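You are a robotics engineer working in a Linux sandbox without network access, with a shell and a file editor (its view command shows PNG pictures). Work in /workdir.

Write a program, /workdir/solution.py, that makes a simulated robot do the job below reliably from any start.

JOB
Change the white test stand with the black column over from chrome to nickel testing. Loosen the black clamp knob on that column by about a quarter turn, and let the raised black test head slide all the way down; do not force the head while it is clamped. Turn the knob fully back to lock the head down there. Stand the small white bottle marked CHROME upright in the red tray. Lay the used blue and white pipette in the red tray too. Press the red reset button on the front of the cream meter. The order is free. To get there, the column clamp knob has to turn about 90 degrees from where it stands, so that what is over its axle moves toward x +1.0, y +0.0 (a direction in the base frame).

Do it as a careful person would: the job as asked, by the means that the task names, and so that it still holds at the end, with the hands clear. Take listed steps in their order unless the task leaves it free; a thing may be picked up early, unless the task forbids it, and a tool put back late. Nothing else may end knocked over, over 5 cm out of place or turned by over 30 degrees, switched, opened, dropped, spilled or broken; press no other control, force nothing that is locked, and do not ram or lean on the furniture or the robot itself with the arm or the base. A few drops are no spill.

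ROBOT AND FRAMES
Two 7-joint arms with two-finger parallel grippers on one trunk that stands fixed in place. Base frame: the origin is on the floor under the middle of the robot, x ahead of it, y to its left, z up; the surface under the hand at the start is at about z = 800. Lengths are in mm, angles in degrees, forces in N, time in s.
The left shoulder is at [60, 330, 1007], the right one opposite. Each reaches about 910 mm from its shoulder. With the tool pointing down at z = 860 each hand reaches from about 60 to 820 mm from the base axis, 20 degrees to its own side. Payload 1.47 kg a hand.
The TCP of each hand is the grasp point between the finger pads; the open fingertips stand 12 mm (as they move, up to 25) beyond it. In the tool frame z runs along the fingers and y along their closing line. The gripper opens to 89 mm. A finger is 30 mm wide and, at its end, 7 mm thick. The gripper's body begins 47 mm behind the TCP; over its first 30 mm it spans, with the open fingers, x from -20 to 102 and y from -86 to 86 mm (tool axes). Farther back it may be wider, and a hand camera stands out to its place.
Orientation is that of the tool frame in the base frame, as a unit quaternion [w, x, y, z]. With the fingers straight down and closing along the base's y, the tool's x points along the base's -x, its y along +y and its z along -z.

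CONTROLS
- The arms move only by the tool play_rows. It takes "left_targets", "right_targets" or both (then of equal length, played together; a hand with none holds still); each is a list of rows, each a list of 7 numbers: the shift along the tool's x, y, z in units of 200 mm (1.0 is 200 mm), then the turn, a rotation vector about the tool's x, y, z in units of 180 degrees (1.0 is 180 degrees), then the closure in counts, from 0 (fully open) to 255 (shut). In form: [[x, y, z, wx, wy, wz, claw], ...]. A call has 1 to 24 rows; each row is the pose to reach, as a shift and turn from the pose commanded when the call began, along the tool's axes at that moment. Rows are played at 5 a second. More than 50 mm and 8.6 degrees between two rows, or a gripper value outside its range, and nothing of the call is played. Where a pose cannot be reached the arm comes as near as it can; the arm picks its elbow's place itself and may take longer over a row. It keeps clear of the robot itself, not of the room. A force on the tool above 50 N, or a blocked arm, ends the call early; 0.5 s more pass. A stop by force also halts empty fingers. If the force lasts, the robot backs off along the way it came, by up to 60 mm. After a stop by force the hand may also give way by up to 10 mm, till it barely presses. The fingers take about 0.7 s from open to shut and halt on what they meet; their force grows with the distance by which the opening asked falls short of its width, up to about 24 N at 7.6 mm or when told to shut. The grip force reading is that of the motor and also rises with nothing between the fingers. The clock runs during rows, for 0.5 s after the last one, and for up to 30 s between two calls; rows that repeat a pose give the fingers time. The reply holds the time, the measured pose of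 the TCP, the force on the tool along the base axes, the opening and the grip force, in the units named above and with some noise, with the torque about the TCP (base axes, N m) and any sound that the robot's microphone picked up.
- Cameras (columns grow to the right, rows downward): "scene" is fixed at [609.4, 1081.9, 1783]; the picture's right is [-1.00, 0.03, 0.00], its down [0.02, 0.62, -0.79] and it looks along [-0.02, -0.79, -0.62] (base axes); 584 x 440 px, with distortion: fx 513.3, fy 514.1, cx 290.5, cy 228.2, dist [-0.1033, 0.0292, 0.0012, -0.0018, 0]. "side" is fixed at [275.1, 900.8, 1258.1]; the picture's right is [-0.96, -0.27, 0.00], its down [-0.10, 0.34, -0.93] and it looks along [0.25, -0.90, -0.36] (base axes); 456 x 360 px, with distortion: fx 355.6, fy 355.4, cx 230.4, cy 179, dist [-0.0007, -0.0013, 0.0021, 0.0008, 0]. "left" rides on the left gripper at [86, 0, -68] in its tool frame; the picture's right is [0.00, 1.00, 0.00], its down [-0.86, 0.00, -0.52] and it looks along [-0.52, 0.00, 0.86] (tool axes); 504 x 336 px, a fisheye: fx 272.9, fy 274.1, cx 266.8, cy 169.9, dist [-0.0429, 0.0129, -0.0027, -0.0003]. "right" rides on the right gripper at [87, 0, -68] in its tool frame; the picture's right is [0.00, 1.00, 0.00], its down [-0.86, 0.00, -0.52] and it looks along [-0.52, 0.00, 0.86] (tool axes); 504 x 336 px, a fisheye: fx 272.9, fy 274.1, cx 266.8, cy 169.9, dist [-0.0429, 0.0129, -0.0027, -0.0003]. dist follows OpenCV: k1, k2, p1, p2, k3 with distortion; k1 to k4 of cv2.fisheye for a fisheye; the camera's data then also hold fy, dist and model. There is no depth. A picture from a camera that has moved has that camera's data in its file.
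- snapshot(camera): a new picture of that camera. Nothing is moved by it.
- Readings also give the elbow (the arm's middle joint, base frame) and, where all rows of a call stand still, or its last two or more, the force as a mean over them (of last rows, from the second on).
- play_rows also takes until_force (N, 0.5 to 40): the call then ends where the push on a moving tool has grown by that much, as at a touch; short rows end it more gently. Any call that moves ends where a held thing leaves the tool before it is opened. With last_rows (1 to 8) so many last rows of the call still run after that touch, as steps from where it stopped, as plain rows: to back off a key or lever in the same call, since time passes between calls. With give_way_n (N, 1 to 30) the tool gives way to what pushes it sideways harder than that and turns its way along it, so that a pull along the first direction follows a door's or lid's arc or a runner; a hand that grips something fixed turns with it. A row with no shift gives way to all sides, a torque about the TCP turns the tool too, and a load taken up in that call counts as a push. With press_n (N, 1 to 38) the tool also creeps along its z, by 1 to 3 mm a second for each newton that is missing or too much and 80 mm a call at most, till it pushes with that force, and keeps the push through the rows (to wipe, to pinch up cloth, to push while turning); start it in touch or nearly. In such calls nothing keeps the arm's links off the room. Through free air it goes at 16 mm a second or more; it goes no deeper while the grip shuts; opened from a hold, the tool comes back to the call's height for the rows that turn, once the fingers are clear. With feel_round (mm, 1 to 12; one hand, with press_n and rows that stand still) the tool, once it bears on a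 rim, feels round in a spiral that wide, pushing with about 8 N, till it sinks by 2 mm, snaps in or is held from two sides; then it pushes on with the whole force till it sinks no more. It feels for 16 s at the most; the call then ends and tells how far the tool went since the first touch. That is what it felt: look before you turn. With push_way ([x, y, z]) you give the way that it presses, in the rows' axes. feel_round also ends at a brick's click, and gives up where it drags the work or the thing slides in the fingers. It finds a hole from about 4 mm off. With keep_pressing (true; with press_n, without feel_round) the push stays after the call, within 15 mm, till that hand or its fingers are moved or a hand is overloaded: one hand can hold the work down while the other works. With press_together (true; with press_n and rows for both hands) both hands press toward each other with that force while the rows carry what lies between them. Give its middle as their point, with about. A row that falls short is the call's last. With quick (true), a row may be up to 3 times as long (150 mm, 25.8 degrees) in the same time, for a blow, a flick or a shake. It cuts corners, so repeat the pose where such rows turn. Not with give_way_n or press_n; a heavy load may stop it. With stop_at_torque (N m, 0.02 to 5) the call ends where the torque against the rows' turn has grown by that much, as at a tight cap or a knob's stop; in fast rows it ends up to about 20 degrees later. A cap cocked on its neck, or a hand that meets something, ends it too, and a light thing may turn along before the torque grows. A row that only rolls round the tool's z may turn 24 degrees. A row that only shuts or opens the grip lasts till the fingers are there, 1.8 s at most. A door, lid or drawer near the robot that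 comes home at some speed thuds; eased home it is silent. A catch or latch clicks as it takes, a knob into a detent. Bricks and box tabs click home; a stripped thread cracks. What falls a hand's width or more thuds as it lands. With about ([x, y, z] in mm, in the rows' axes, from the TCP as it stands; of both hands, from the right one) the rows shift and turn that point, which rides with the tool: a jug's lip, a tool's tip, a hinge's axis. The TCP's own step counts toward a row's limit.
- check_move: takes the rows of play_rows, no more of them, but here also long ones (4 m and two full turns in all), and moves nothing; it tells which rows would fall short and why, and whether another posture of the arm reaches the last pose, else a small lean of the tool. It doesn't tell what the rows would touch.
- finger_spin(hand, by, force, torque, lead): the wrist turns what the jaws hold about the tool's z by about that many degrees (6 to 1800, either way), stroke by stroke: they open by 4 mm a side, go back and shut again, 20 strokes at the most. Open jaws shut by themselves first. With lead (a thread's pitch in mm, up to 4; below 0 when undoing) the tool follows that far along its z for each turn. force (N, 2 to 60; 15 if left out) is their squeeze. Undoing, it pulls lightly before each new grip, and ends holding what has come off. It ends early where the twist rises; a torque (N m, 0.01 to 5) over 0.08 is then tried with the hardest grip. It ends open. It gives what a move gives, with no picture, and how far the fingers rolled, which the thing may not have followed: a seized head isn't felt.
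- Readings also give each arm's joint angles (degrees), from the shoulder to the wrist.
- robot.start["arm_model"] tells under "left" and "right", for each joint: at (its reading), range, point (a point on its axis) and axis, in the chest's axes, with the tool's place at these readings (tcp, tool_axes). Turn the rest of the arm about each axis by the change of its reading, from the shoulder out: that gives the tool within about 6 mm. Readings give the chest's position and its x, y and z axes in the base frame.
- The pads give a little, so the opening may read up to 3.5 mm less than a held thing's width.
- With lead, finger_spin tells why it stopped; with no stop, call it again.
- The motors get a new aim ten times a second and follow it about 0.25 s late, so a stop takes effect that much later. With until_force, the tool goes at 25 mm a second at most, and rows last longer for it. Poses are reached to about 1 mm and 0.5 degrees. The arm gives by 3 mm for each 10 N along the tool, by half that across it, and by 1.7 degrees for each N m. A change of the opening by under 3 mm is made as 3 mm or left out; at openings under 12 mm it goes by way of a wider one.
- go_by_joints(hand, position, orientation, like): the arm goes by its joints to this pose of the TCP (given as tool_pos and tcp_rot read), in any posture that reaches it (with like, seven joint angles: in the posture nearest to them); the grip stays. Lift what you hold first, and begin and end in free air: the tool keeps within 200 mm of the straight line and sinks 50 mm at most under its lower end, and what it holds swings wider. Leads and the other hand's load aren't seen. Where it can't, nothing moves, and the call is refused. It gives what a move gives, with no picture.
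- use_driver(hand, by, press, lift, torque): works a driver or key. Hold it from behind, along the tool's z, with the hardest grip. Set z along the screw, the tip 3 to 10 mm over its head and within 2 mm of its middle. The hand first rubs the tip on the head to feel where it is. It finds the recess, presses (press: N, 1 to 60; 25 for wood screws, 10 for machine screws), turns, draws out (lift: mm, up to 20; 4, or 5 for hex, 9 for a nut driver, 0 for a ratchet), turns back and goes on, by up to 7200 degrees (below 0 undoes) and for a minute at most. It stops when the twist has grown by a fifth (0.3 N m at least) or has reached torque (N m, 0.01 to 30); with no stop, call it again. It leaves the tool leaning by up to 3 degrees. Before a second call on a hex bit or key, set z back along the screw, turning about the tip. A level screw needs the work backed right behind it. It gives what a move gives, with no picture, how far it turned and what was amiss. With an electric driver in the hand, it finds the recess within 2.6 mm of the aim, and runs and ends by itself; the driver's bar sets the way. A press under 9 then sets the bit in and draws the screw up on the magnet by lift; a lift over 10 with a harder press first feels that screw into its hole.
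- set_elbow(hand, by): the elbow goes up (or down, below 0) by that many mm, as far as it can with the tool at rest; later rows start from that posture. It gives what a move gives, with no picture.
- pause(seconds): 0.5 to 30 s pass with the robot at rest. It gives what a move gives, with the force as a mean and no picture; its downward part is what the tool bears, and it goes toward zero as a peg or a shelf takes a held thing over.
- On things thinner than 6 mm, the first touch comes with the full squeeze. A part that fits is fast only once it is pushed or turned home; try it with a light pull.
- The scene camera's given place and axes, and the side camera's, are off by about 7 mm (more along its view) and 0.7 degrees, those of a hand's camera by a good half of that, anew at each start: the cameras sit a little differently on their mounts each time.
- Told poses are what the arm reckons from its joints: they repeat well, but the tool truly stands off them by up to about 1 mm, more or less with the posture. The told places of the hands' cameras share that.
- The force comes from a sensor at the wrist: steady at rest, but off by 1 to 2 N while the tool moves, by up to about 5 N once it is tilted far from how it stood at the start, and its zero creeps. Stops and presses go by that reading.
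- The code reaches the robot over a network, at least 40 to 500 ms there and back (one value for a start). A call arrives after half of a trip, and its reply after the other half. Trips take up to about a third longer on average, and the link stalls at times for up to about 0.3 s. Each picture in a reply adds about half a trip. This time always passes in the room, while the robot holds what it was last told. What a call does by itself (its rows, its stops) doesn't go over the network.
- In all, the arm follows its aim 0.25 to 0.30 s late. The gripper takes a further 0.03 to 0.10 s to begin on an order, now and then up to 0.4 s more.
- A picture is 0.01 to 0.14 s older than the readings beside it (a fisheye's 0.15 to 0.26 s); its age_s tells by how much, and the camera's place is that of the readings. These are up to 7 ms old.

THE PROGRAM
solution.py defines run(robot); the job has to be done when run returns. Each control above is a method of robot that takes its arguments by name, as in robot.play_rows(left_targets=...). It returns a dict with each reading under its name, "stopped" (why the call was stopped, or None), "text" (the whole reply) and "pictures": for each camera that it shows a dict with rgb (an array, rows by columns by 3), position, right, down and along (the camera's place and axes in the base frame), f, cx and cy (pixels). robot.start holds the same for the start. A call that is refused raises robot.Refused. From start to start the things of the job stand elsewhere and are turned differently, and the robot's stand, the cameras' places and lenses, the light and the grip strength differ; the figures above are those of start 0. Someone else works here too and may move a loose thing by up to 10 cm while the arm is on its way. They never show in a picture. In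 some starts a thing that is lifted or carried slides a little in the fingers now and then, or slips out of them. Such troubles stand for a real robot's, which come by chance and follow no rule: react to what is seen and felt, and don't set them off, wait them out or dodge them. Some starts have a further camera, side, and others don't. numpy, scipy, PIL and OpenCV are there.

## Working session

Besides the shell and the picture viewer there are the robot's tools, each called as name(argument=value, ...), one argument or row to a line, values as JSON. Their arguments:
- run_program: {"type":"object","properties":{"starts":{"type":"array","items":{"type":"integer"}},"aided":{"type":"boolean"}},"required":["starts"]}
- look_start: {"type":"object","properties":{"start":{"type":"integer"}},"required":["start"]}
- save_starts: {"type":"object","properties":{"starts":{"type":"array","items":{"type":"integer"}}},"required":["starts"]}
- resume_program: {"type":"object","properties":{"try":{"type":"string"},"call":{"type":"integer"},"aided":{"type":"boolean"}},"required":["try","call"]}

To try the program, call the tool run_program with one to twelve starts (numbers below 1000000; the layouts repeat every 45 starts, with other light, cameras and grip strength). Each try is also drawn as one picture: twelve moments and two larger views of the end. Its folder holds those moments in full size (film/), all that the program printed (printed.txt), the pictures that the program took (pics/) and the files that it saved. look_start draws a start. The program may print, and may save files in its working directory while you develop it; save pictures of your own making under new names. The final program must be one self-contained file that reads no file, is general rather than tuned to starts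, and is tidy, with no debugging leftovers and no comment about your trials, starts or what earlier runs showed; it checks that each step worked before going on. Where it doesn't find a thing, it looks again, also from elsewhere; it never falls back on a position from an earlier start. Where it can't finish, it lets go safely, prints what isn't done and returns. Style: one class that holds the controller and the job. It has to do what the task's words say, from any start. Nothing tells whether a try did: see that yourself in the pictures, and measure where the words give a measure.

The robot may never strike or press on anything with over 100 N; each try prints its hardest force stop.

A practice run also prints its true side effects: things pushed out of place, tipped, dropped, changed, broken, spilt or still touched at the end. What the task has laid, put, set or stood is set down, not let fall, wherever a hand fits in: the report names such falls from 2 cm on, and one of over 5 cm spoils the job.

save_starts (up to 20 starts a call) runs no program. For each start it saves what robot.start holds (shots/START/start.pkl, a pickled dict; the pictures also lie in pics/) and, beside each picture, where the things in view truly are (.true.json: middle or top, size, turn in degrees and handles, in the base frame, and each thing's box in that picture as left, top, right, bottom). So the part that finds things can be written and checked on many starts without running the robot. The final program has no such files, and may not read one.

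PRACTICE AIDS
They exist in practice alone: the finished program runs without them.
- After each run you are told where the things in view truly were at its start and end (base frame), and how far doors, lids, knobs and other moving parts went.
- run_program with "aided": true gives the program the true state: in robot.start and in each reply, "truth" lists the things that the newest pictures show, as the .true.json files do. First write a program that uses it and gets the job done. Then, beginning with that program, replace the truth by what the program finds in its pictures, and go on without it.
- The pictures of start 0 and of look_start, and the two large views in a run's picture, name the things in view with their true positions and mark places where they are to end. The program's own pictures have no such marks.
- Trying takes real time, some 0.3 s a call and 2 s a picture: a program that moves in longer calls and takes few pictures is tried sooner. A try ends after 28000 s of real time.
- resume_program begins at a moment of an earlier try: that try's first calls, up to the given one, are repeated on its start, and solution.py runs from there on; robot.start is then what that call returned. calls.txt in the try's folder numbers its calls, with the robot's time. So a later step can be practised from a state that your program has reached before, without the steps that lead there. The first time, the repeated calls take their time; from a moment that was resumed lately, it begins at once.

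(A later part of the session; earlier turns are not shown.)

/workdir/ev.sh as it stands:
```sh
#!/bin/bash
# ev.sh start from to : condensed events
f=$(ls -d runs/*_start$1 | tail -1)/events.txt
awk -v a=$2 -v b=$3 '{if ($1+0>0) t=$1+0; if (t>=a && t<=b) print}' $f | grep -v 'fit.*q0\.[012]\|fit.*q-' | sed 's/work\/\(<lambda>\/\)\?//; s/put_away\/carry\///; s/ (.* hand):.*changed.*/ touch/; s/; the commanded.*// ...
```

```bash
cd /workdir; ./ev.sh 77 0 400 | grep -v '^fit' | head -150; cat runs/024_start77/printed.txt
```

```text
 0.0 look 0 left get_ready/get_ready [ 368.9 131.2 1235.3]
 0.0 look 1 right get_ready/get_ready [ 344.8 -186.1 1241.3]
 3.5 follow l 6 [ 269.9 250. 1180.2] F [-0.1 0.4 0. ] w 88.8 
 5.6 follow r 4 [ 270.2 -249.5 1179.8] F [-0.2 0. 0.1] w 88.8 
 9.8 follow r 14 [ 359.8 -200.5 1149.8] F [-0.3 0.1 0.2] w 88.8 
 14.9 follow r 12 [ 170.1 -399.6 1150.9] F [ 0. 0.2 -0.1] w 88.8 
 18.8 follow l 13 [ 359.7 200.3 1150.3] F [-0.2 0.5 -0.1] w 88.8 
 22.7 follow l 13 [ 329.9 149.6 1179.5] F [-0.1 0.2 -0.4] w 88.8 
 22.7 look 2 left get_ready/get_ready/survey [ 329.9 149.6 1179.5]
 28.7 follow l 22 [ 433. 150.5 1103.8] F [-0.4 0.3 0. ] w 88.8 
 30.6 follow l 3 [ 441.9 149.4 1096.8] F [-0.1 0.5 0.3] w 88.8 
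 30.6 look 3 left get_ready/get_ready/survey [ 441.9 149.4 1096.8]
 34.9 follow l 12 [ 440.2 419.7 1096.5] F [-0.4 0.5 -0.3] w 88.8 
 34.9 look 4 left get_ready/get_ready/survey [ 440.2 419.7 1096.5]
 39.7 follow l 15 [ 360.6 200.3 1149.7] F [-0.4 0.3 -0.4] w 88.8 
 43.4 follow l 12 [ 169.8 399.8 1149.1] F [-0.5 0.5 -0.3] w 88.8 
 47.1 follow r 12 [ 360.2 -200.8 1150.1] F [-0.2 0. 0. ] w 88.8 
 50.6 follow r 11 [ 329.2 -349.1 1179.7] F [-0.2 -0.1 0. ] w 88.8 
 50.6 look 5 right get_ready/get_ready/survey [ 329.2 -349.1 1179.7]
 54.9 follow r 12 [ 330.6 -50.4 1180.2] F [-0.1 0. 0.3] w 88.8 
 54.9 look 6 right get_ready/get_ready/survey [ 330.6 -50.4 1180.2]
 60.8 follow r 22 [ 429.1 -58.9 1107.1] F [0. 0.3 0.2] w 88.8 
 62.9 follow r 4 [ 440.9 -59.5 1097. ] F [-0.3 -0.1 0.3] w 88.8 
 62.9 look 7 right get_ready/get_ready/survey [ 440.9 -59.5 1097. ]
 67.2 follow r 12 [ 441.3 -340.4 1096.6] F [-0.1 0. -0.1] w 88.8 
 67.2 look 8 right get_ready/get_ready/survey [ 441.3 -340.4 1096.6]
 fit n9 [ 849.7 -125.8 800. -0.9 0. ] q0.58
 fit n9 [ 849.7 -125.8 800. -0.9 0. ] q0.58
 fit n9 [627.2 43. 800. -1.8 0. ] q0.36
 fit n9 [450.1 197.7 800. 93.1 0. ] q0.76
 fit n9 [488. 164.8 800. 2.8 0. ] q0.32
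 fit n9 [413.2 229.1 800. 3.3 0. ] q0.37
 fit n9 [ 461.2 -121.8 800. 95.2 0. ] q0.73
 fit n9 [ 461.2 -121.8 800. 95.2 0. ] q0.73
 fit n9 [ 461.2 -121.8 800. 95.2 0. ] q0.73
 fit n9 [ 705. -428.7 800. 0. 0. ] q0.80
 fit n9 [ 551.8 -229.7 800. 0. 0. ] q0.66
 fit n9 [ 702. -428.5 800. 0. 0. ] q0.75
 fit n9 [ 551.8 -229.7 800. 0. 0. ] q0.66
 fit n9 [ 702. -428.5 800. 0. 0. ] q0.75
 79.8 follow r 15 [ 360. -199.7 1149. ] F [-0.1 -0.1 0.2] w 88.8 
 85.0 follow r 12 [ 169.9 -400. 1150. ] F [-0.2 0.3 0.3] w 88.8 
 88.7 follow l 12 [ 359.8 200. 1149.8] F [-0.3 -0.1 -0.6] w 88.8 
 91.0 grip l 1 [ 359.7 200. 1149.8] F [-0.5 0. -0.5] w 29.6 
 95.7 follow l 17 [ 461.3 -122.2 914.2] F [-0.7 0.1 -0.6] w 29.6 
 95.7 look 9 left attempt/pick/close_in/locate [ 461.3 -122.2 914.2]
 fit n1 [ 461.2 -123.3 800. 95.4 0. ] q0.89
 97.8 follow l 1 [ 460.9 -123.1 904.6] F [-0.4 0.3 -0.2] w 29.6 
 100.0 feel l 6 [ 461.5 -123.8 881.8] F [-0.6 0.3 -0.4] w 29.6 
 100.0 look 10 left attempt/pick/close_in/locate [ 461.5 -123.8 881.8]
 fit n1 [ 461.2 -123.2 800. 95.4 0. ] q0.92
 103.3 feel l 8 [ 461.3 -122.7 853. ] F [-0.5 0.5 0. ] w 29.6 
 103.3 look 11 left attempt/pick/close_in/locate [ 461.3 -122.7 853. ]
 fit n1 [ 461.3 -122.7 800. 95.5 0. ] q0.90
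 106.3 feel l 7 [ 461.6 -123.4 827.2] F [-0.6 0. 0. ] w 29.6 
 108.0 grip l 1 [ 461.6 -123.4 827.4] F [-0.4 0.2 0. ] w 20.8 
 110.9 follow l 8 [ 460.9 -123.2 919.3] F [-0.4 0.2 -1.5] w 20.8 
 115.1 follow l 14 [434. 223.9 916.7] F [-0.4 -0.2 -0.9] w 20.8 
 115.1 look 12 left attempt/put/bring/locate [434. 223.9 916.7]
 fit n1 [449.6 196.6 800. 92.8 0. ] q0.85
 119.8 feel l 15 [431.2 223.1 846.3] F [-0.3 0.2 -1. ] w 20.8 
 123.2 feel l 19 [432.3 223.5 831.7] F [-0.2 0.5 -0.2] w 20.8 stopped in row 13 touch
 124.9 grip l 1 [432.3 223.5 831.8] F [-0.1 0.8 -0.2] w 29.6 
 126.6 follow l 2 [431.7 223.2 843.4] F [-0.4 0.3 -0.7] w 29.6 
 128.9 follow l 5 [433.8 224.6 916.8] F [-0.4 0. -0.7] w 29.6 
 128.9 look 13 left attempt/put/locate [433.8 224.6 916.8]
 fit n1 [432.3 223.4 804. 125.4 0. ] q0.86
 132.8 follow l 10 [ 359.6 199.1 1150.1] F [ 0.4 0.1 -0.7] w 29.6 
 136.5 follow l 12 [ 170.7 401.4 1150.4] F [-0.2 0.3 -0.6] w 29.6 
 140.3 follow r 12 [ 360.3 -200.4 1150.1] F [-0.2 -0.1 0.1] w 88.8 
 145.7 follow r 22 [ 552.4 -333.8 1074.3] F [0.2 0.2 0.1] w 88.8 
 151.0 follow r 20 [ 688.3 -429. 899.2] F [-0.4 0. 0. ] w 88.8 
 151.0 look 14 right attempt/put_away/read_labels/read_from/inspect [ 688.3 -429. 899.2]
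 156.9 follow r 22 [ 534.9 -320.3 1081.9] F [0.1 0. 0.2] w 88.8 
 162.2 follow r 20 [ 360.2 -200.4 1149.4] F [0. 0. 0.3] w 88.8 
 164.1 grip l 1 [ 170.8 401.3 1150.3] F [-0.6 0.4 -0.1] w 88.4 
 167.8 follow r 12 [ 170.1 -400. 1150.2] F [-0.2 0.2 0.3] w 88.8 
 171.6 follow l 12 [ 360.3 199.9 1150.3] F [-0.1 0. -0.3] w 88.4 
 175.5 follow l 13 [ 330. 150.5 1179.8] F [-0.5 0.7 -0.2] w 88.4 
 175.5 look 15 left attempt/take_stock/survey [ 330. 150.5 1179.8]
 181.4 follow l 22 [ 432.6 150.5 1104.6] F [ 0.1 0.3 -0.2] w 88.4 
 183.3 follow l 3 [ 441.6 149.8 1096.2] F [-0.9 0.6 -0.3] w 88.4 
 183.3 look 16 left attempt/take_stock/survey [ 441.6 149.8 1096.2]
 187.7 follow l 12 [ 441.1 420.2 1097.7] F [-0.4 0.4 -0.3] w 88.4 
 187.7 look 17 left attempt/take_stock/survey [ 441.1 420.2 1097.7]
 192.5 follow l 15 [ 360.9 199.9 1150. ] F [-0.2 0.4 -0.3] w 88.4 
 196.2 follow l 12 [ 170.4 399.8 1150.3] F [-0.5 0.2 -0.3] w 88.4 
 199.9 follow r 12 [ 359.4 -199.3 1149.9] F [0. 0. 0.1] w 88.8 
 203.4 follow r 11 [ 330.4 -350.3 1180.3] F [-0.4 0. 0.5] w 88.8 
 203.4 look 18 right attempt/take_stock/survey [ 330.4 -350.3 1180.3]
 208.0 follow r 13 [ 328.4 -49.5 1179.7] F [0. 0.1 0.3] w 88.8 
 208.0 look 19 right attempt/take_stock/survey [ 328.4 -49.5 1179.7]
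 214.0 follow r 22 [ 424.2 -58.5 1109.6] F [-0.8 0. 0.2] w 88.8 
 216.2 follow r 5 [ 442.1 -60.2 1097.1] F [-0.3 0. 0.2] w 88.8 
 216.2 look 20 right attempt/take_stock/survey [ 442.1 -60.2 1097.1]
 220.5 follow r 12 [ 441.7 -339.5 1097.4] F [-0.4 0.1 0.2] w 88.8 
 220.5 look 21 right attempt/take_stock/survey [ 441.7 -339.5 1097.4]
 fit n7 [450.6 198. 800. 93. 0. ] q0.76
 fit n7 [450.6 198. 800. 93. 0. ] q0.76
 fit n7 [413.7 229.5 800. 3.2 0. ] q0.36
 fit n7 [417.3 161.4 800. 3. 0. ] q0.44
 fit n7 [432.2 223.8 804. 124.2 0. ] q0.60
 fit n7 [432.1 223.8 804. 124.2 0. ] q0.60
 fit n7 [432.1 223.8 804. 124.2 0. ] q0.60
 fit n7 [432.1 223.8 804. 124.2 0. ] q0.60
 fit n7 [432.2 223.1 805.4 123.4 2.7] q0.58
 fit n7 [432.2 223.1 805.4 123.4 2.7] q0.58
 fit n7 [432.2 223.1 805.4 123.4 2.7] q0.58
 fit n7 [ 551.8 -229.6 800. 0. 0. ] q0.63
 fit n7 [ 704.6 -429. 800. 0. 0. ] q0.83
 230.6 follow r 15 [ 360.2 -200.3 1151.3] F [-0.4 0.1 0.1] w 88.8 
 237.0 follow r 19 [ 538.8 -230.6 898.7] F [-0.4 0. 0.2] w 88.8 
 237.0 look 22 right attempt/put_away/read_labels/read_from/inspect [ 538.8 -230.6 898.7]
 242.8 follow r 19 [ 360.5 -200. 1150.8] F [-0.2 0.1 0.3] w 88.8 
 fit n1 [ 551.2 -230.3 800. 0. 0. ] q0.53
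 label np.float64(-186.26943954212905))
 244.5 grip r 1 [ 360.6 -200. 1150.7] F [-0.2 0.4 0.3] w 70.0 
 249.5 follow r 18 [ 704.2 -427.8 939.3] F [-0.1 0.4 0. ] w 70.0 
 249.5 look 23 right attempt/pick/close_in/locate [ 704.2 -427.8 939.3]
 fit n1 [ 705.7 -429.8 800. 0. 0. ] q0.75
 251.6 follow r 1 [ 705.6 -429.2 928.8] F [0. 0. 0.2] w 70.0 
 253.7 feel r 5 [ 706.1 -430.3 909.9] F [-0.2 0. 0.2] w 70.0 
 253.7 look 24 right attempt/pick/close_in/locate [ 706.1 -430.3 909.9]
 fit n1 [ 706.2 -430. 800. 0. 0. ] q0.75
 257.0 feel r 8 [ 705.5 -430.6 880.6] F [-0.1 0.2 0.2] w 70.0 
 257.0 look 25 right attempt/pick/close_in/locate [ 705.5 -430.6 880.6]
 fit n1 [ 706. -430.4 800. 0. 0. ] q0.70
 260.1 feel r 7 [ 706.4 -430.5 854.5] F [-0.2 0. 0. ] w 70.0 
 262.0 grip r 1 [ 706.5 -430.5 854.7] F [-0.1 0. 0.2] w 43.6 
 264.9 follow r 8 [ 706.2 -429.9 941. ] F [ 0. 0. -0.7] w 43.6 
 264.9 look 26 right attempt/put/seen_hold [ 706.2 -429.9 941. ]
 fit n1 [ 704.6 -430. 885.5 0.1 0.4] q0.64 SLIDE [-1.2 -0.1 -0.5 0. 0. ]
 271.1 follow r 22 [ 400. -137.6 941.9] F [ 0.3 -0.5 -1.2] w 43.6 
 274.6 follow r 11 [414.4 126.1 944.5] F [-0.3 0. -0.7] w 43.6 
 274.6 look 27 right attempt/put/bring/locate [414.4 126.1 944.5]
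 fit n1 [452.5 199.9 800. 92. 0. ] q0.78
 277.1 follow r 3 [ 414.5 126.7 1020.3] F [-0.1 -0.1 -0.8] w 43.6 
 277.1 look 28 right attempt/put/bring/locate [ 414.5 126.7 1020.3]
 fit n1 [452. 199.5 800. 92.4 0. ] q0.82
 280.2 follow r 6 [414. 125.1 943.9] F [-0.1 0. -0.8] w 43.6 
 280.2 look 29 right attempt/put/seen_hold [414. 125.1 943.9]
 fit n1 [413. 123.8 888.3 59.8 -0.1] q0.77 SLIDE [-1.3 -1.2 -0.6 0. 0. ]
 284.7 feel r 14 [413.9 125.2 874.1] F [-0.3 0. -0.9] w 43.6 
 288.3 feel r 19 [414.8 126.3 858.6] F [-0.1 -0.1 0.4] w 43.6 stopped in row 14 touch
 290.1 grip r 1 [414.8 126.3 858.6] F [-0.1 0. 0.1] w 70.0 
 291.8 follow r 2 [414.6 126.2 870.7] F [-0.2 -0.1 0. ] w 70.0 
 294.1 follow r 5 [414. 125.1 944.1] F [-0.3 -0.1 0.3] w 70.0 
 294.1 look 30 right attempt/put/locate [414. 125.1 944.1]
 fit n1 [413.8 125.2 804. 60. 0. ] q0.90
 299.2 follow r 16 [ 360.4 -199.8 1150.4] F [-0.3 -0.2 0.2] w 70.0 
Could not stand the chrome bottle in the tray yet: the bottle is not where it was
The changeover is done.
```

```bash
cd /workdir; cat lg.py; grep -n "look 14" -A6 runs/024_start77/events.txt; python3 lg.py 024_start77:14 024_start77:22; cat runs/024_start77/*.txt | head -0; ls runs/024_start77
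```

```text
from dv import *
def log(run):
    D=pickle.load(open(glob.glob(f'runs/*{run}/log.pkl')[-1] if '_' in str(run) else sorted(glob.glob(f'runs/*_start{run}/log.pkl'))[-1],'rb')); V=[]
    for d in D['views']:
        v=SimpleNamespace(**{'load':(),**d}); v.sites={k:np.r_[x,0][:5] for k,x in v.sites.items()}; v.rgb=v.rgb.astype(np.float32); v=mounted(v,D['mounts'][v.hand]); v.tones=tones(v,D['bench'][v.hand]); V.append(v)
    return V
if __name__=='__main__':
    ims=[]
    for a in sys.argv[1:]:
        r,ks=a.split(':'); V=log(r)
        for k in ks.split(','):
            i=int(k.rstrip('wrbtd')); v=V[i]; t={x[0]:x for x in v.tones}.get(k[-1])
            im=tone_im(v,t) if t else bgr(v); cv2.putText(im,f'{r}:{i} '+v.tag.split('/',2)[-1][-40:],(3,14),0,.45,(0,255,255),1); ims.append(im)
    cv2.imwrite('v/a.png',tile(ims,3))
80: 151.0   9.6 look 14 right work/attempt/put_away/read_labels/read_from/inspect [ 688.3 -429.   899.2]
81- 156.9   9.6   play follow r 22 [ 534.9 -320.3 1081.9] F [0.1 0.  0.2] w 88.8   
82- 162.2   9.6   play follow r 20 [ 360.2 -200.4 1149.4] F [0.  0.  0.3] w 88.8   
83- 164.1   9.6   play grip l 1 [ 170.8  401.3 1150.3] F [-0.6  0.4 -0.1] w 88.4   
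84- 167.8   9.7   play follow r 12 [ 170.1 -400.  1150.2] F [-0.2  0.2  0.3] w 88.8   
85- 171.6   9.7   play follow l 12 [ 360.3  199.9 1150.3] F [-0.1  0.  -0.3] w 88.4   
86- 175.5   9.7   play follow l 13 [ 330.   150.5 1179.8] F [-0.5  0.7 -0.2] w 88.4   
calls.txt
events.txt
film
film.png
log.pkl
pics
printed.txt
solution.py
```

```bash
cd /workdir; sed -n 25,62p runs/024_start77/events.txt | cut -c1-120; cat ed.py; cat off.py
```

```text
  67.2   1.1   play follow r 12 [ 441.3 -340.4 1096.6] F [-0.1  0.  -0.1] w 88.8   
  67.2   1.2 look 8 right work/get_ready/get_ready/survey [ 441.3 -340.4 1096.6]
        fit STAND n9 [ 849.7 -125.8  800.    -0.9    0. ] q0.58
        fit STAND n9 [ 849.7 -125.8  800.    -0.9    0. ] q0.58
        fit METER n9 [627.2  43.  800.   -1.8   0. ] q0.36
        fit METER n9 [628.4  90.1 800.   -1.6   0. ] q0.27
        fit METER n9 [629.4 129.4 800.   -2.1   0. ] q0.25
        fit TRAY n9 [450.1 197.7 800.   93.1   0. ] q0.76
        fit TRAY n9 [488.  164.8 800.    2.8   0. ] q0.32
        fit TRAY n9 [413.2 229.1 800.    3.3   0. ] q0.37
        fit PIPETTE n9 [ 461.2 -121.8  800.    95.2    0. ] q0.73
        fit PIPETTE n9 [ 461.2 -121.8  800.    95.2    0. ] q0.73
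        fit PIPETTE n9 [ 466.8 -182.1  800.    95.5    0. ] q0.21
        fit PIPETTE n9 [ 461.2 -121.8  800.    95.2    0. ] q0.73
        fit BOTTLE n9 [ 705.  -428.7  800.     0.     0. ] q0.80
        fit BOTTLE n9 [ 551.8 -229.7  800.     0.     0. ] q0.66
        fit BOTTLE n9 [ 702.  -428.5  800.     0.     0. ] q0.75
        fit BOTTLE n9 [ 221.5 -140.8  800.     0.     0. ] q0.21
        fit BOTTLE n9 [221.2 -94.9 800.    0.    0. ] q0.24
        fit BOTTLE n9 [ 551.8 -229.7  800.     0.     0. ] q0.66
        fit BOTTLE n9 [ 702.  -428.5  800.     0.     0. ] q0.75
        fit BOTTLE n9 [ 221.5 -140.8  800.     0.     0. ] q0.21
        fit BOTTLE n9 [221.2 -94.9 800.    0.    0. ] q0.24
  79.8   9.0   play follow r 15 [ 360.  -199.7 1149. ] F [-0.1 -0.1  0.2] w 88.8   
  85.0   9.1   play follow r 12 [ 169.9 -400.  1150. ] F [-0.2  0.3  0.3] w 88.8   
  88.7   9.1   play follow l 12 [ 359.8  200.  1149.8] F [-0.3 -0.1 -0.6] w 88.8   
  91.0   9.1   play grip l 1 [ 359.7  200.  1149.8] F [-0.5  0.  -0.5] w 29.6   
  95.7   9.1   play follow l 17 [ 461.3 -122.2  914.2] F [-0.7  0.1 -0.6] w 29.6   
  95.7   9.1 look 9 left work/attempt/put_away/carry/pick/close_in/locate [ 461.3 -122.2  914.2]
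        fit PIPETTE n1 [ 461.2 -123.3  800.    95.4    0. ] q0.89
  97.8   9.1   play follow l 1 [ 460.9 -123.1  904.6] F [-0.4  0.3 -0.2] w 29.6   
 100.0   9.1   play feel l 6 [ 461.5 -123.8  881.8] F [-0.6  0.3 -0.4] w 29.6   
 100.0   9.2 look 10 left work/attempt/put_away/carry/pick/close_in/locate [ 461.5 -123.8  881.8]
        fit PIPETTE n1 [ 461.2 -123.2  800.    95.4    0. ] q0.92
 103.3   9.2   play feel l 8 [ 461.3 -122.7  853. ] F [-0.5  0.5  0. ] w 29.6   
 103.3   9.2 look 11 left work/attempt/put_away/carry/pick/close_in/locate [ 461.3 -122.7  853. ]
        fit PIPETTE n1 [ 461.3 -122.7  800.    95.5    0. ] q0.90
 106.3   9.3   play feel l 7 [ 461.6 -123.4  827.2] F [-0.6  0.   0. ] w 29.6   
def sub(f,a,b,end=None):
    s=open(f).read(); assert s.count(a)>=1,a; i=s.index(a); j=s.index(end,i) if end else i+len(a); open(f,'w').write(s[:i]+b+s[j:])
G,C,V,L,M,J=('src/'+n+'.py' for n in ('a_geom','b_calib','c_vision','c_xlabel','d_motion','e_job'))
"""offline planning check with true places"""
import sys,time,glob,types
from fake import Fake,np,env
S=types.ModuleType('S')
exec(compile(''.join(open(f).read() for f in sorted(glob.glob('src/[a-e]*.py'))).replace('joints if 27 <','joints if rounds > 8 or 27 <'),'solution.py','exec'),S.__dict__)
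_inv=S.inverse
np.set_printoptions(precision=0,suppress=True,linewidth=200)
from types import SimpleNamespace as NS
def sites(n):
    T=env.truth(n); d=env.shift(n); g=lambda k:T[k]
    p=g('pipette'); t=g('reject tray'); c=g('chrome electrolyte bottle')
    S5={'stand':np.r_[d+[851,-173,800],0],'meter':np.r_[d+[628.2,-7.3,800],-1.7],'tray':np.r_[t['top'][:2],800,t['yaw']],
      'pipette':np.r_[S.at_height(p['centre'],800)+46.5*S.heading(p['yaw']),p['yaw']],'bottle':np.r_[c['centre'][:2],800,0],'other bottle':np.r_[d+[552,-280,800],0]}
    return {k:np.r_[v,0] for k,v in S5.items()},{'bottle':c['yaw']-63,'other bottle':-123-63}
class Off(S.Changeover):
    def look(s,hand,load=()): s.looks+=1; return NS(hand=hand,tool=s.pose(hand),place=s.pose(hand)[0]+s.pose(hand)[1]@S.CAMERA_PLACE)
    def get_ready(s):
        for h in S.HANDS: s.move(h,s.swung_to(h,np.array([270,250*S.SIDE[h],1180])))
        s.survey()
        for k,v in s.true.items(): s.note(k,v)
        del s.obstacles['unseen things']
    def detect(s,*a,**k): return True
    def take_stock(s,*a,**k): return []
    def holds(s,h,w): return s.closure[h]==255
    def feel(s,hand,by,step,force):
        if step==1.5: s.shift(hand,by*15/28); return True
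        if step==1: s.shift(hand,by*13/22); return True
        s.shift(hand,by); return False
    def turn_knob(s,deg,step=3,**k):
        stop=s.knob_turn+deg<0; super().turn_knob(max(deg,-s.knob_turn-.01),step); return not stop
    def opening(s,h): return 89*(1-s.closure[h]/255)
    def pick(s,hand,name,holds):
        h=super().pick(hand,name,holds); s.out.append(f'{name[0]}:{hand[0]}{np.degrees(np.arccos(-holds[0][1][2,2])):.0f}'+('' if h else 'x')); return h
    def go_by_joints(s,hand,pose,like):
        if like is S.USUAL_POSTURE and S.length(s.pose(hand)[0]-pose[0])<5: s.swing=max(getattr(s,'swing',0),np.abs(s.joints(hand)-like).max())
        q0=s.joints(hand); super().go_by_joints(hand,pose,like); q1=s.joints(hand); B=np.array(s.blocks(('unseen things',)))
        s.gap=min([getattr(s,'gap',999)]+[S.gaps(S.arm_balls(s.arms[hand],q0+f*(q1-q0),89)[:-1],B).min() for f in np.linspace(0,1,12)])
    def find_knob(s,stops):
        for a in stops: s.move('right',s.knob_pose(*a),step=20)
    def lower_head(s):
        s.shift('right',-81*S.Z); s.knob[2]-=81
    def bring(s,hand,name,hold):
        r=super().bring(hand,name,hold); s.out.append('' if s.in_tray(r[:3]) else '>origin' if S.alike(r,s.sites[name]) else '>bench'); return r
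    def press_reset(s):
        super().press_reset(); s.out.append('btn:'+s.robot.trace[-1][0][0])
def go(n,seed=None,force=None):
    f=Fake(S,n); f.st['stopped']=None; f.st['text']='click'; f.start=f.st; c=Off(f); c.true,words=sites(n); c.looks=0; c.out=[]
    if seed is not None:
        rng=np.random.default_rng(seed*100+n); name=('tray','pipette','bottle')[seed%3]
        for k,v in c.true.items(): c.note(k,v)
        d=env.shift(n)
        for _ in range(200):
            s=c.true[name]+np.r_[rng.uniform(50,100)*S.heading(rng.uniform(0,360)),rng.uniform(-25,25),0]
            th=S.THINGS[name][0]; B=S.balls_at(th,s) if name!='tray' else np.c_[S.on_site(S.grid(range(-130,131,20),range(-95,96,19),[20]),s),np.full(14*11,5)]
            if S.gaps(B,np.array(c.blocks((name,'bench','small things','unseen things')))).min()>10 and s[0]-d[0]>(400 if name=='tray' else 375): break
        c.true[name]=s; c.out.append(f'moved {name} {s[:2]}')
        for k in c.true: del c.obstacles[k]
        c.sites={}
    if force: c.true.update(force(c))
    def read_label(view,site):
        name=min(words,key=lambda k:S.length(c.true[k][:2]-site[:2])); e=abs((S.azimuth(view.place-site[:3])-words[name]+180)%360-180); c.out.append('L')
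        return (('chrome' if name=='bottle' else 'nickel') if e<25 else None),(words[name] if e<75 else None)
    S.read_label=read_label; S.fit=lambda v,t,s,r=None:(s,1)
    msgs=[]; S.print=lambda m:msgs.append(m); t=time.process_time(); c.work()
    return f'{n} {" ".join(c.out)} rows {f.rows} swing {c.swing:.0f} gap {c.gap:.0f} looks {c.looks} {time.process_time()-t:.0f}s '+' | '.join(m for m in msgs if 'is done' not in m)[:400]
if __name__=='__main__':
    from multiprocessing import Pool
    seed=None if len(sys.argv)<2 or sys.argv[1]=='-' else int(sys.argv[1]); N=[int(a) for a in sys.argv[2:]] or range(45)
    with Pool(2) as p:
        for r in p.starmap(go,[(n,seed) for n in N]): print(r)
```

```bash
cd /workdir; ./ev.sh 76 70 400 | grep -v 'fit n[79]' | head -150; cat runs/024_start76/printed.txt
```

```text
 74.3 follow r 15 [ 360. -200.4 1150.3] F [ 0. -0.1 0.2] w 89.0 
 78.9 follow r 12 [ 171.3 -400.2 1149.2] F [0. 0.1 0.3] w 89.0 
 82.4 follow l 12 [ 360.7 200.8 1150. ] F [-0.2 0.2 0. ] w 89.0 
 84.2 grip l 1 [ 360.6 200.8 1149.9] F [-0.4 0.2 -0.1] w 29.4 
 88.5 follow l 16 [403. -95.3 914. ] F [-0.3 0.3 0.1] w 29.4 
 88.5 look 9 left attempt/pick/close_in/locate [403. -95.3 914. ]
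 fit n1 [405.3 -95.6 800. 64.7 0. ] q0.88
 90.1 follow l 1 [405.2 -96. 904. ] F [-0.3 0.1 0.1] w 29.4 
 92.1 feel l 6 [405.8 -94.9 882.3] F [-0.3 0.1 0. ] w 29.4 
 92.1 look 10 left attempt/pick/close_in/locate [405.8 -94.9 882.3]
 fit n1 [405.4 -95.3 800. 64.7 0. ] q0.91
 95.1 feel l 8 [405.4 -95.8 852.4] F [-0.2 0.1 0.2] w 29.4 
 95.1 look 11 left attempt/pick/close_in/locate [405.4 -95.8 852.4]
 fit n1 [405. -96.1 800. 64.9 0. ] q0.91
 97.6 feel l 7 [405. -96.3 828. ] F [-0.1 0.2 0.2] w 29.4 
 99.1 grip l 1 [405.1 -96.3 828.3] F [-0.2 0.2 0.5] w 20.8 
 101.7 follow l 8 [404.5 -96.2 919.4] F [-0.2 0. -0.9] w 20.8 
 105.2 follow l 12 [372. 178.5 917.9] F [ 0. -0.1 -0.7] w 20.8 
 105.2 look 12 left attempt/put/bring/locate [372. 178.5 917.9]
 fit n1 [391.9 153.6 800. 97.5 0. ] q0.86
 109.4 feel l 15 [371.7 178.2 845.9] F [-0.1 0.1 -0.6] w 20.8 
 112.5 feel l 19 [372.3 177.7 832.6] F [-0.5 0.1 0.4] w 20.8 stopped in row 12 touch
 113.9 grip l 1 [371.9 177.9 832.5] F [-0.1 0.1 0.2] w 29.4 
 115.4 follow l 2 [371.7 178. 844.3] F [-0.2 0.1 -0.2] w 29.4 
 117.5 follow l 5 [372.3 178.3 918.2] F [-0.3 0.1 -0.2] w 29.4 
 117.5 look 13 left attempt/put/locate [372.3 178.3 918.2]
 fit n1 [371.7 178.2 804. 129.9 0. ] q0.87
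 120.9 follow l 10 [ 359.2 200.1 1149.8] F [-0.3 -0.1 -0.1] w 29.4 
 124.4 follow l 12 [ 169.8 399.3 1149.9] F [-0.3 0.2 -0.1] w 29.4 
 127.8 follow r 12 [ 360.1 -199.6 1150.3] F [-0.1 -0.1 0.1] w 89.0 
 132.7 follow r 19 [ 488.4 -230.3 899. ] F [0.4 0.4 0.2] w 89.0 
 132.7 look 14 right attempt/put_away/read_labels/read_from/inspect [ 488.4 -230.3 899. ]
 137.8 follow r 19 [ 360.1 -198.5 1150.8] F [-0.2 0. -0.1] w 89.0 
 fit n1 [ 500.1 -230.2 800. 0. 0. ] q0.48
 label np.float64(173.7603571471899))
 139.6 grip r 1 [ 360.1 -198.5 1150.7] F [-0.1 0. 0. ] w 70.1 
 145.0 follow r 21 [ 510.8 -494.3 941.8] F [-0.2 0.1 0.3] w 70.1 
 145.0 look 15 right attempt/pick/close_in/locate [ 510.8 -494.3 941.8]
 fit n1 [ 511.3 -493.5 800. 0. 0. ] q0.59
 146.5 follow r 1 [ 511.2 -492.9 931.5] F [-0.1 0. 0.1] w 70.1 
 148.6 feel r 6 [ 511.3 -493.1 909.9] F [0. 0. 0.3] w 70.1 
 148.6 look 16 right attempt/pick/close_in/locate [ 511.3 -493.1 909.9]
 fit n1 [ 511.1 -493.4 800. 0. 0. ] q0.62
 151.3 feel r 8 [ 511.4 -493.8 879.6] F [0. 0. 0.5] w 70.1 
 151.3 look 17 right attempt/pick/close_in/locate [ 511.4 -493.8 879.6]
 fit n1 [ 511.3 -493.7 800. 0. 0. ] q0.63
 153.9 feel r 7 [ 511.2 -493.9 855.2] F [-0.2 -0.1 0.1] w 70.1 
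 155.6 grip r 1 [ 511.2 -494. 855.4] F [-0.2 -0.2 0.3] w 44.5 
 158.2 follow r 8 [ 511.1 -494. 940.9] F [-0.3 0. -0.8] w 44.5 
 158.2 look 18 right attempt/put/seen_hold [ 511.1 -494. 940.9]
 fit n1 [ 508.2 -492.5 880.3 0. 0. ] q0.30 SLIDE [-2.8 1.6 -5.6 0. 0. ]
 164.1 follow r 22 [352.6 77.8 945.8] F [ 0. 0.1 -0.8] w 44.5 
 164.1 look 19 right attempt/put/bring/locate [352.6 77.8 945.8]
 fit n1 [391.9 154.5 800. 97.9 0. ] q0.86
 164.1 look 20 right attempt/put/seen_hold [352.6 77.8 945.8]
 fit n1 [351.1 78.8 888.6 20.1 -0.3] q0.85 SLIDE [-1.6 0.7 -2.2 0. 0. ]
 168.5 feel r 15 [353. 77.3 873.9] F [-0.1 0. -0.7] w 44.5 
 171.7 feel r 19 [353.7 77.5 859.2] F [-0.1 0.1 0.6] w 44.5 stopped in row 13 touch
 173.2 grip r 1 [353.7 77.5 859.3] F [-0.1 0. 0.4] w 69.4 
 174.7 follow r 2 [353.6 77.6 871.6] F [-0.1 0.1 0.1] w 69.4 
 176.7 follow r 5 [352.6 77.9 945.5] F [0. 0.2 0.2] w 69.4 
 176.7 look 21 right attempt/put/locate [352.6 77.9 945.5]
 fit n1 [352.9 78.5 804. 20. 0. ] q0.79
 181.7 follow r 18 [ 360.3 -200.1 1149.7] F [0.1 0.2 0.2] w 69.4 
 183.2 grip r 1 [ 360.3 -200.1 1149.6] F [0.2 0.3 0.1] w 89.0 
 186.7 follow r 12 [ 169.5 -399.9 1151.2] F [-0.1 0. 0.2] w 89.0 
 190.2 follow l 12 [ 360.3 200. 1150.1] F [-0.2 -0.1 0. ] w 29.4 
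 191.9 grip l 1 [ 360.4 200.2 1150. ] F [-0.4 -0.2 0. ] w 89.0 
 195.4 follow l 12 [ 169.4 400. 1149.6] F [-0.1 -0.2 -0.1] w 89.0 
 198.9 follow r 12 [ 359.6 -200. 1148.3] F [-0.1 -0.1 0.2] w 89.0 
 202.5 follow r 12 [ 170.5 -400.1 1151.2] F [0.1 0.1 0.1] w 89.0 
 206.0 follow l 12 [ 360.7 200. 1148.3] F [-0.3 -0.1 0. ] w 89.0 
 209.5 follow l 12 [ 169.2 400.1 1149.6] F [-0.4 -0.1 0.2] w 89.0 
 213.0 follow r 12 [ 360.2 -199.6 1151.1] F [0. 0.1 0.1] w 89.0 
 216.5 follow r 12 [ 170.4 -400.8 1149. ] F [ 0.2 0. -0.1] w 89.0 
 220.0 follow l 12 [ 360.9 200.5 1149.7] F [-0.4 -0.1 0.1] w 89.0 
 223.5 follow l 12 [ 170.8 400.9 1150.4] F [-0.3 0. 0.1] w 89.0 
 227.0 follow r 12 [ 359.4 -200.3 1149.6] F [-0.3 0.1 0. ] w 89.0 
 230.6 follow r 12 [ 170. -400.4 1150.8] F [-0.1 0.1 0. ] w 89.0 
 234.0 follow l 12 [ 359.7 199.3 1149.8] F [-0.4 0. 0.4] w 89.0 
 237.5 follow l 12 [ 170. 400.1 1149.7] F [-0.5 -0.2 0.2] w 89.0 
 241.0 follow r 12 [ 360.9 -200. 1150.6] F [-0.3 -0.1 -0.2] w 89.0 
 245.1 follow r 15 [491.9 59. 922.1] F [ 0.9 0.7 -0.3] w 89.0 
 245.1 look 22 right attempt/press_reset [491.9 59. 922.1]
 246.8 follow r 2 [505.9 58.2 891.1] F [ 0.9 0.8 -0.3] w 89.0 
 246.8 look 23 right attempt/press_reset [505.9 58.2 891.1]
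 fit n2 [569. 44.1 859.8 -2.3 0. ] q0.70
 249.0 grip r 1 [505.8 58.3 891.2] F [ 0.9 0.8 -0.3] w 0.0 
 251.3 follow r 6 [543.5 59. 870.9] F [ 0.7 0.6 -0.3] w 0.0 
 252.6 press_reset r 1 [544.5 58.6 871.1] F [ 0.8 0.7 -0.3] w 0.0 
 253.8 press_reset r 1 [544.4 58.6 871.1] F [ 0.9 0.6 -0.3] w 0.0 
 255.1 press_reset r 1 [545.6 58.6 871.3] F [ 0.7 0.6 -0.2] w 0.0 
 256.4 press_reset r 1 [546.9 59.1 871.2] F [ 0.8 0.8 -0.3] w 0.0 
 257.7 press_reset r 1 [547.8 58.7 871.1] F [ 0.7 0.8 -0.4] w 0.0 
 258.9 press_reset r 1 [548.5 58.4 871.2] F [ 0.5 0.9 -0.1] w 0.0 
 260.2 press_reset r 1 [549.1 58.5 871.1] F [-0.5 1.3 -0.4] w 0.0 
 261.5 press_reset r 1 [549.8 58.5 871.5] F [-0.7 1.5 -0.3] w 0.0 
 262.8 press_reset r 1 [550.6 58.6 871.4] F [-1.2 1.6 -0.7] w 0.0 ['heard: click']
 264.5 follow r 3 [511.6 60.2 870.4] F [ 0.9 0.9 -0.4] w 0.0 
 266.1 follow r 3 [489.9 60.2 940.7] F [ 0.9 0.7 -0.3] w 0.0 
 268.0 grip r 1 [490. 60.2 940.7] F [ 1. 0.9 -0.3] w 89.0 
 271.9 follow r 14 [ 359.6 -199. 1150.9] F [-0.1 0.2 0. ] w 89.0 
 275.5 follow r 3 [ 672.3 -90.2 1097.3] F [1.6 1.4 0.2] w 89.0 
 275.5 look 24 right attempt/change_head/find_knob [ 672.3 -90.2 1097.3]
 277.8 follow r 5 [ 748.2 -105.4 1051.4] F [1.4 1.3 0.2] w 89.0 
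 277.8 look 25 right attempt/change_head/find_knob [ 748.2 -105.4 1051.4]
 280.3 follow r 6 [ 732.9 -105.9 1007.6] F [2.4 2.7 0.5] w 89.0 
 280.3 look 26 right attempt/change_head/find_knob [ 732.9 -105.9 1007.6]
 fit n3 [ 800.3 -122.7 1005. -0. 0. ] q0.77
 282.7 grip r 1 [ 733. -106. 1007.7] F [2.3 2.7 0.4] w 40.0 
 283.9 follow r 1 [ 741.4 -105.3 1004.3] F [2.1 2.6 0.5] w 40.0 
 286.4 follow r 7 [ 790.8 -113.8 1005.3] F [2.2 2.7 0.4] w 40.0 
 288.1 grip r 1 [ 790.7 -113.7 1005.5] F [2. 2.7 0.7] w 23.0 
 292.1 turn_knob r 15 [ 793.6 -113.6 1012.8] F [2.1 0.8 3.5] w 23.0 
 293.6 grip r 1 [ 793.1 -113.5 1012.3] F [1.2 1.2 0.1] w 40.3 k45 M0.13 
 296.7 follow r 10 [ 791.1 -114. 1004.4] F [2.3 2.8 0.4] w 40.3 k45 M0.06 
 298.2 grip r 1 [ 791.3 -113.8 1005.4] F [2.6 3.2 3. ] w 22.4 k45 M0.05 
 302.3 turn_knob r 15 [ 794. -113.2 1009.5] F [ 3. 3.4 -3.9] w 22.4 k45 M0.15 
 306.1 feel r 15 [ 793.9 -113.3 999.5] F [ 2.6 3.7 -3.3] w 22.4 k90 M0.18 
 310.4 feel r 17 [ 793.7 -113.3 931.6] F [ 0.2 3.9 -3.4] w 22.4 k90 M0.18 
 315.0 feel r 22 [ 793.7 -113.2 919.4] F [-0.3 1.8 0.2] w 22.4 k90 M0.15 stopped in row 19 touch
 316.2 follow r 1 [ 793.7 -113.2 918.1] F [-2.4 1.2 2. ] w 22.4 k90 M0.19 
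 319.7 turn_knob r 12 [ 791. -113.1 913.4] F [-0.2 5.1 1.9] w 22.4 k90 M0.10 
 321.2 grip r 1 [ 791.8 -113.9 912.1] F [2.1 2.4 0.3] w 40.0 k54 M0.10 
 323.9 follow r 8 [ 793. -113.9 920.3] F [1.2 1.1 0.2] w 40.0 k54 M0.16 
 325.5 grip r 1 [ 792.9 -114. 919.6] F [0. 1. 0.3] w 22.7 k54 M0.19 
 329.0 turn_knob r 12 [ 789.3 -114.4 914.4] F [-0.6 2.1 0.5] w 22.7 k54 M0.16 
 330.5 grip r 1 [ 790.3 -114.5 915. ] F [2. 2.4 0.3] w 40.0 k20 M0.10 
 333.0 follow r 7 [ 793.7 -113.5 921. ] F [1.2 1.2 0.2] w 40.0 k20 M0.15 
 334.6 grip r 1 [ 793. -113.6 920. ] F [-1.1 0.8 0.2] w 23.0 k20 M0.18 
 336.7 turn_knob r 5 [ 791.4 -113.5 918.2] F [-2.7 -0.1 0.2] w 23.0 k20 M0.22 
 338.6 grip r 1 [ 791.4 -113.5 918.1] F [1.6 1.7 0.1] w 40.3 k6 M0.14 
 340.3 follow r 3 [ 794.4 -114. 920.9] F [1.1 1.3 0.1] w 40.3 k6 M0.12 
 341.8 grip r 1 [ 793.6 -113.9 919.4] F [-1.2 0.9 0.2] w 23.0 k6 M0.21 
 345.1 turn_knob r 13 [ 792.3 -114. 918.3] F [-0.9 1.6 0.5] w 23.0 k6 M0.25 stopped in row 14 (right hand): the torque grew by the amount asked
 346.4 turn_knob r 1 [ 792. -114.1 918.2] F [2. 2. 0.4] w 23.0 k-2 M0.51 
 347.9 grip r 1 [ 792. -114. 918.1] F [1.4 1.5 0.1] w 40.3 
 350.4 follow r 7 [ 747.8 -103.1 957.6] F [1.3 1.5 0.2] w 40.3 
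 352.1 grip r 1 [ 747.8 -103.4 957.4] F [1.4 1.4 0.3] w 89.0 
 353.3 follow r 1 [ 747.8 -103.4 958.7] F [1.3 1.3 0. ] w 89.0 
 353.3 look 27 right attempt/change_head/find_knob [ 747.8 -103.4 958.7]
 355.6 follow r 5 [ 679.8 -87.4 1014.1] F [1.4 1.3 0.1] w 89.0 
 355.6 look 28 right attempt/change_head/find_knob [ 679.8 -87.4 1014.1]
 fit n2 [ 800.9 -122.8 911.4 -0.6 0. ] q0.74
 358.3 follow r 5 [ 673.1 -89.3 1157.6] F [1.3 1.6 0.2] w 89.0 
 363.9 follow r 12 [ 169.1 -400.1 1150.1] F [-0.1 0.2 0.2] w 89.0 
 367.4 follow l 12 [ 359.8 199.5 1149.8] F [-0.7 -0.2 0.3] w 89.0 
 371.5 follow l 15 [ 353.5 155. 1026.4] F [-0.9 -0.8 0.8] w 89.0 
 371.5 look 29 left check_tray [ 353.5 155. 1026.4]
 fit n1 [387.8 157. 800. 96.4 0. ] q0.89
The changeover is done.
```

```bash
cd /workdir; python3 lg.py 024_start76:22,23,29; python3 -c "
import cv2; a=cv2.imread('v/a.png'); print(a.shape); cv2.imwrite('v/a.png', cv2.resize(a[:, :1008], None, fx=1.6, fy=1.6, interpolation=cv2.INTER_CUBIC))"
```

```text
(336, 1512, 3)
```

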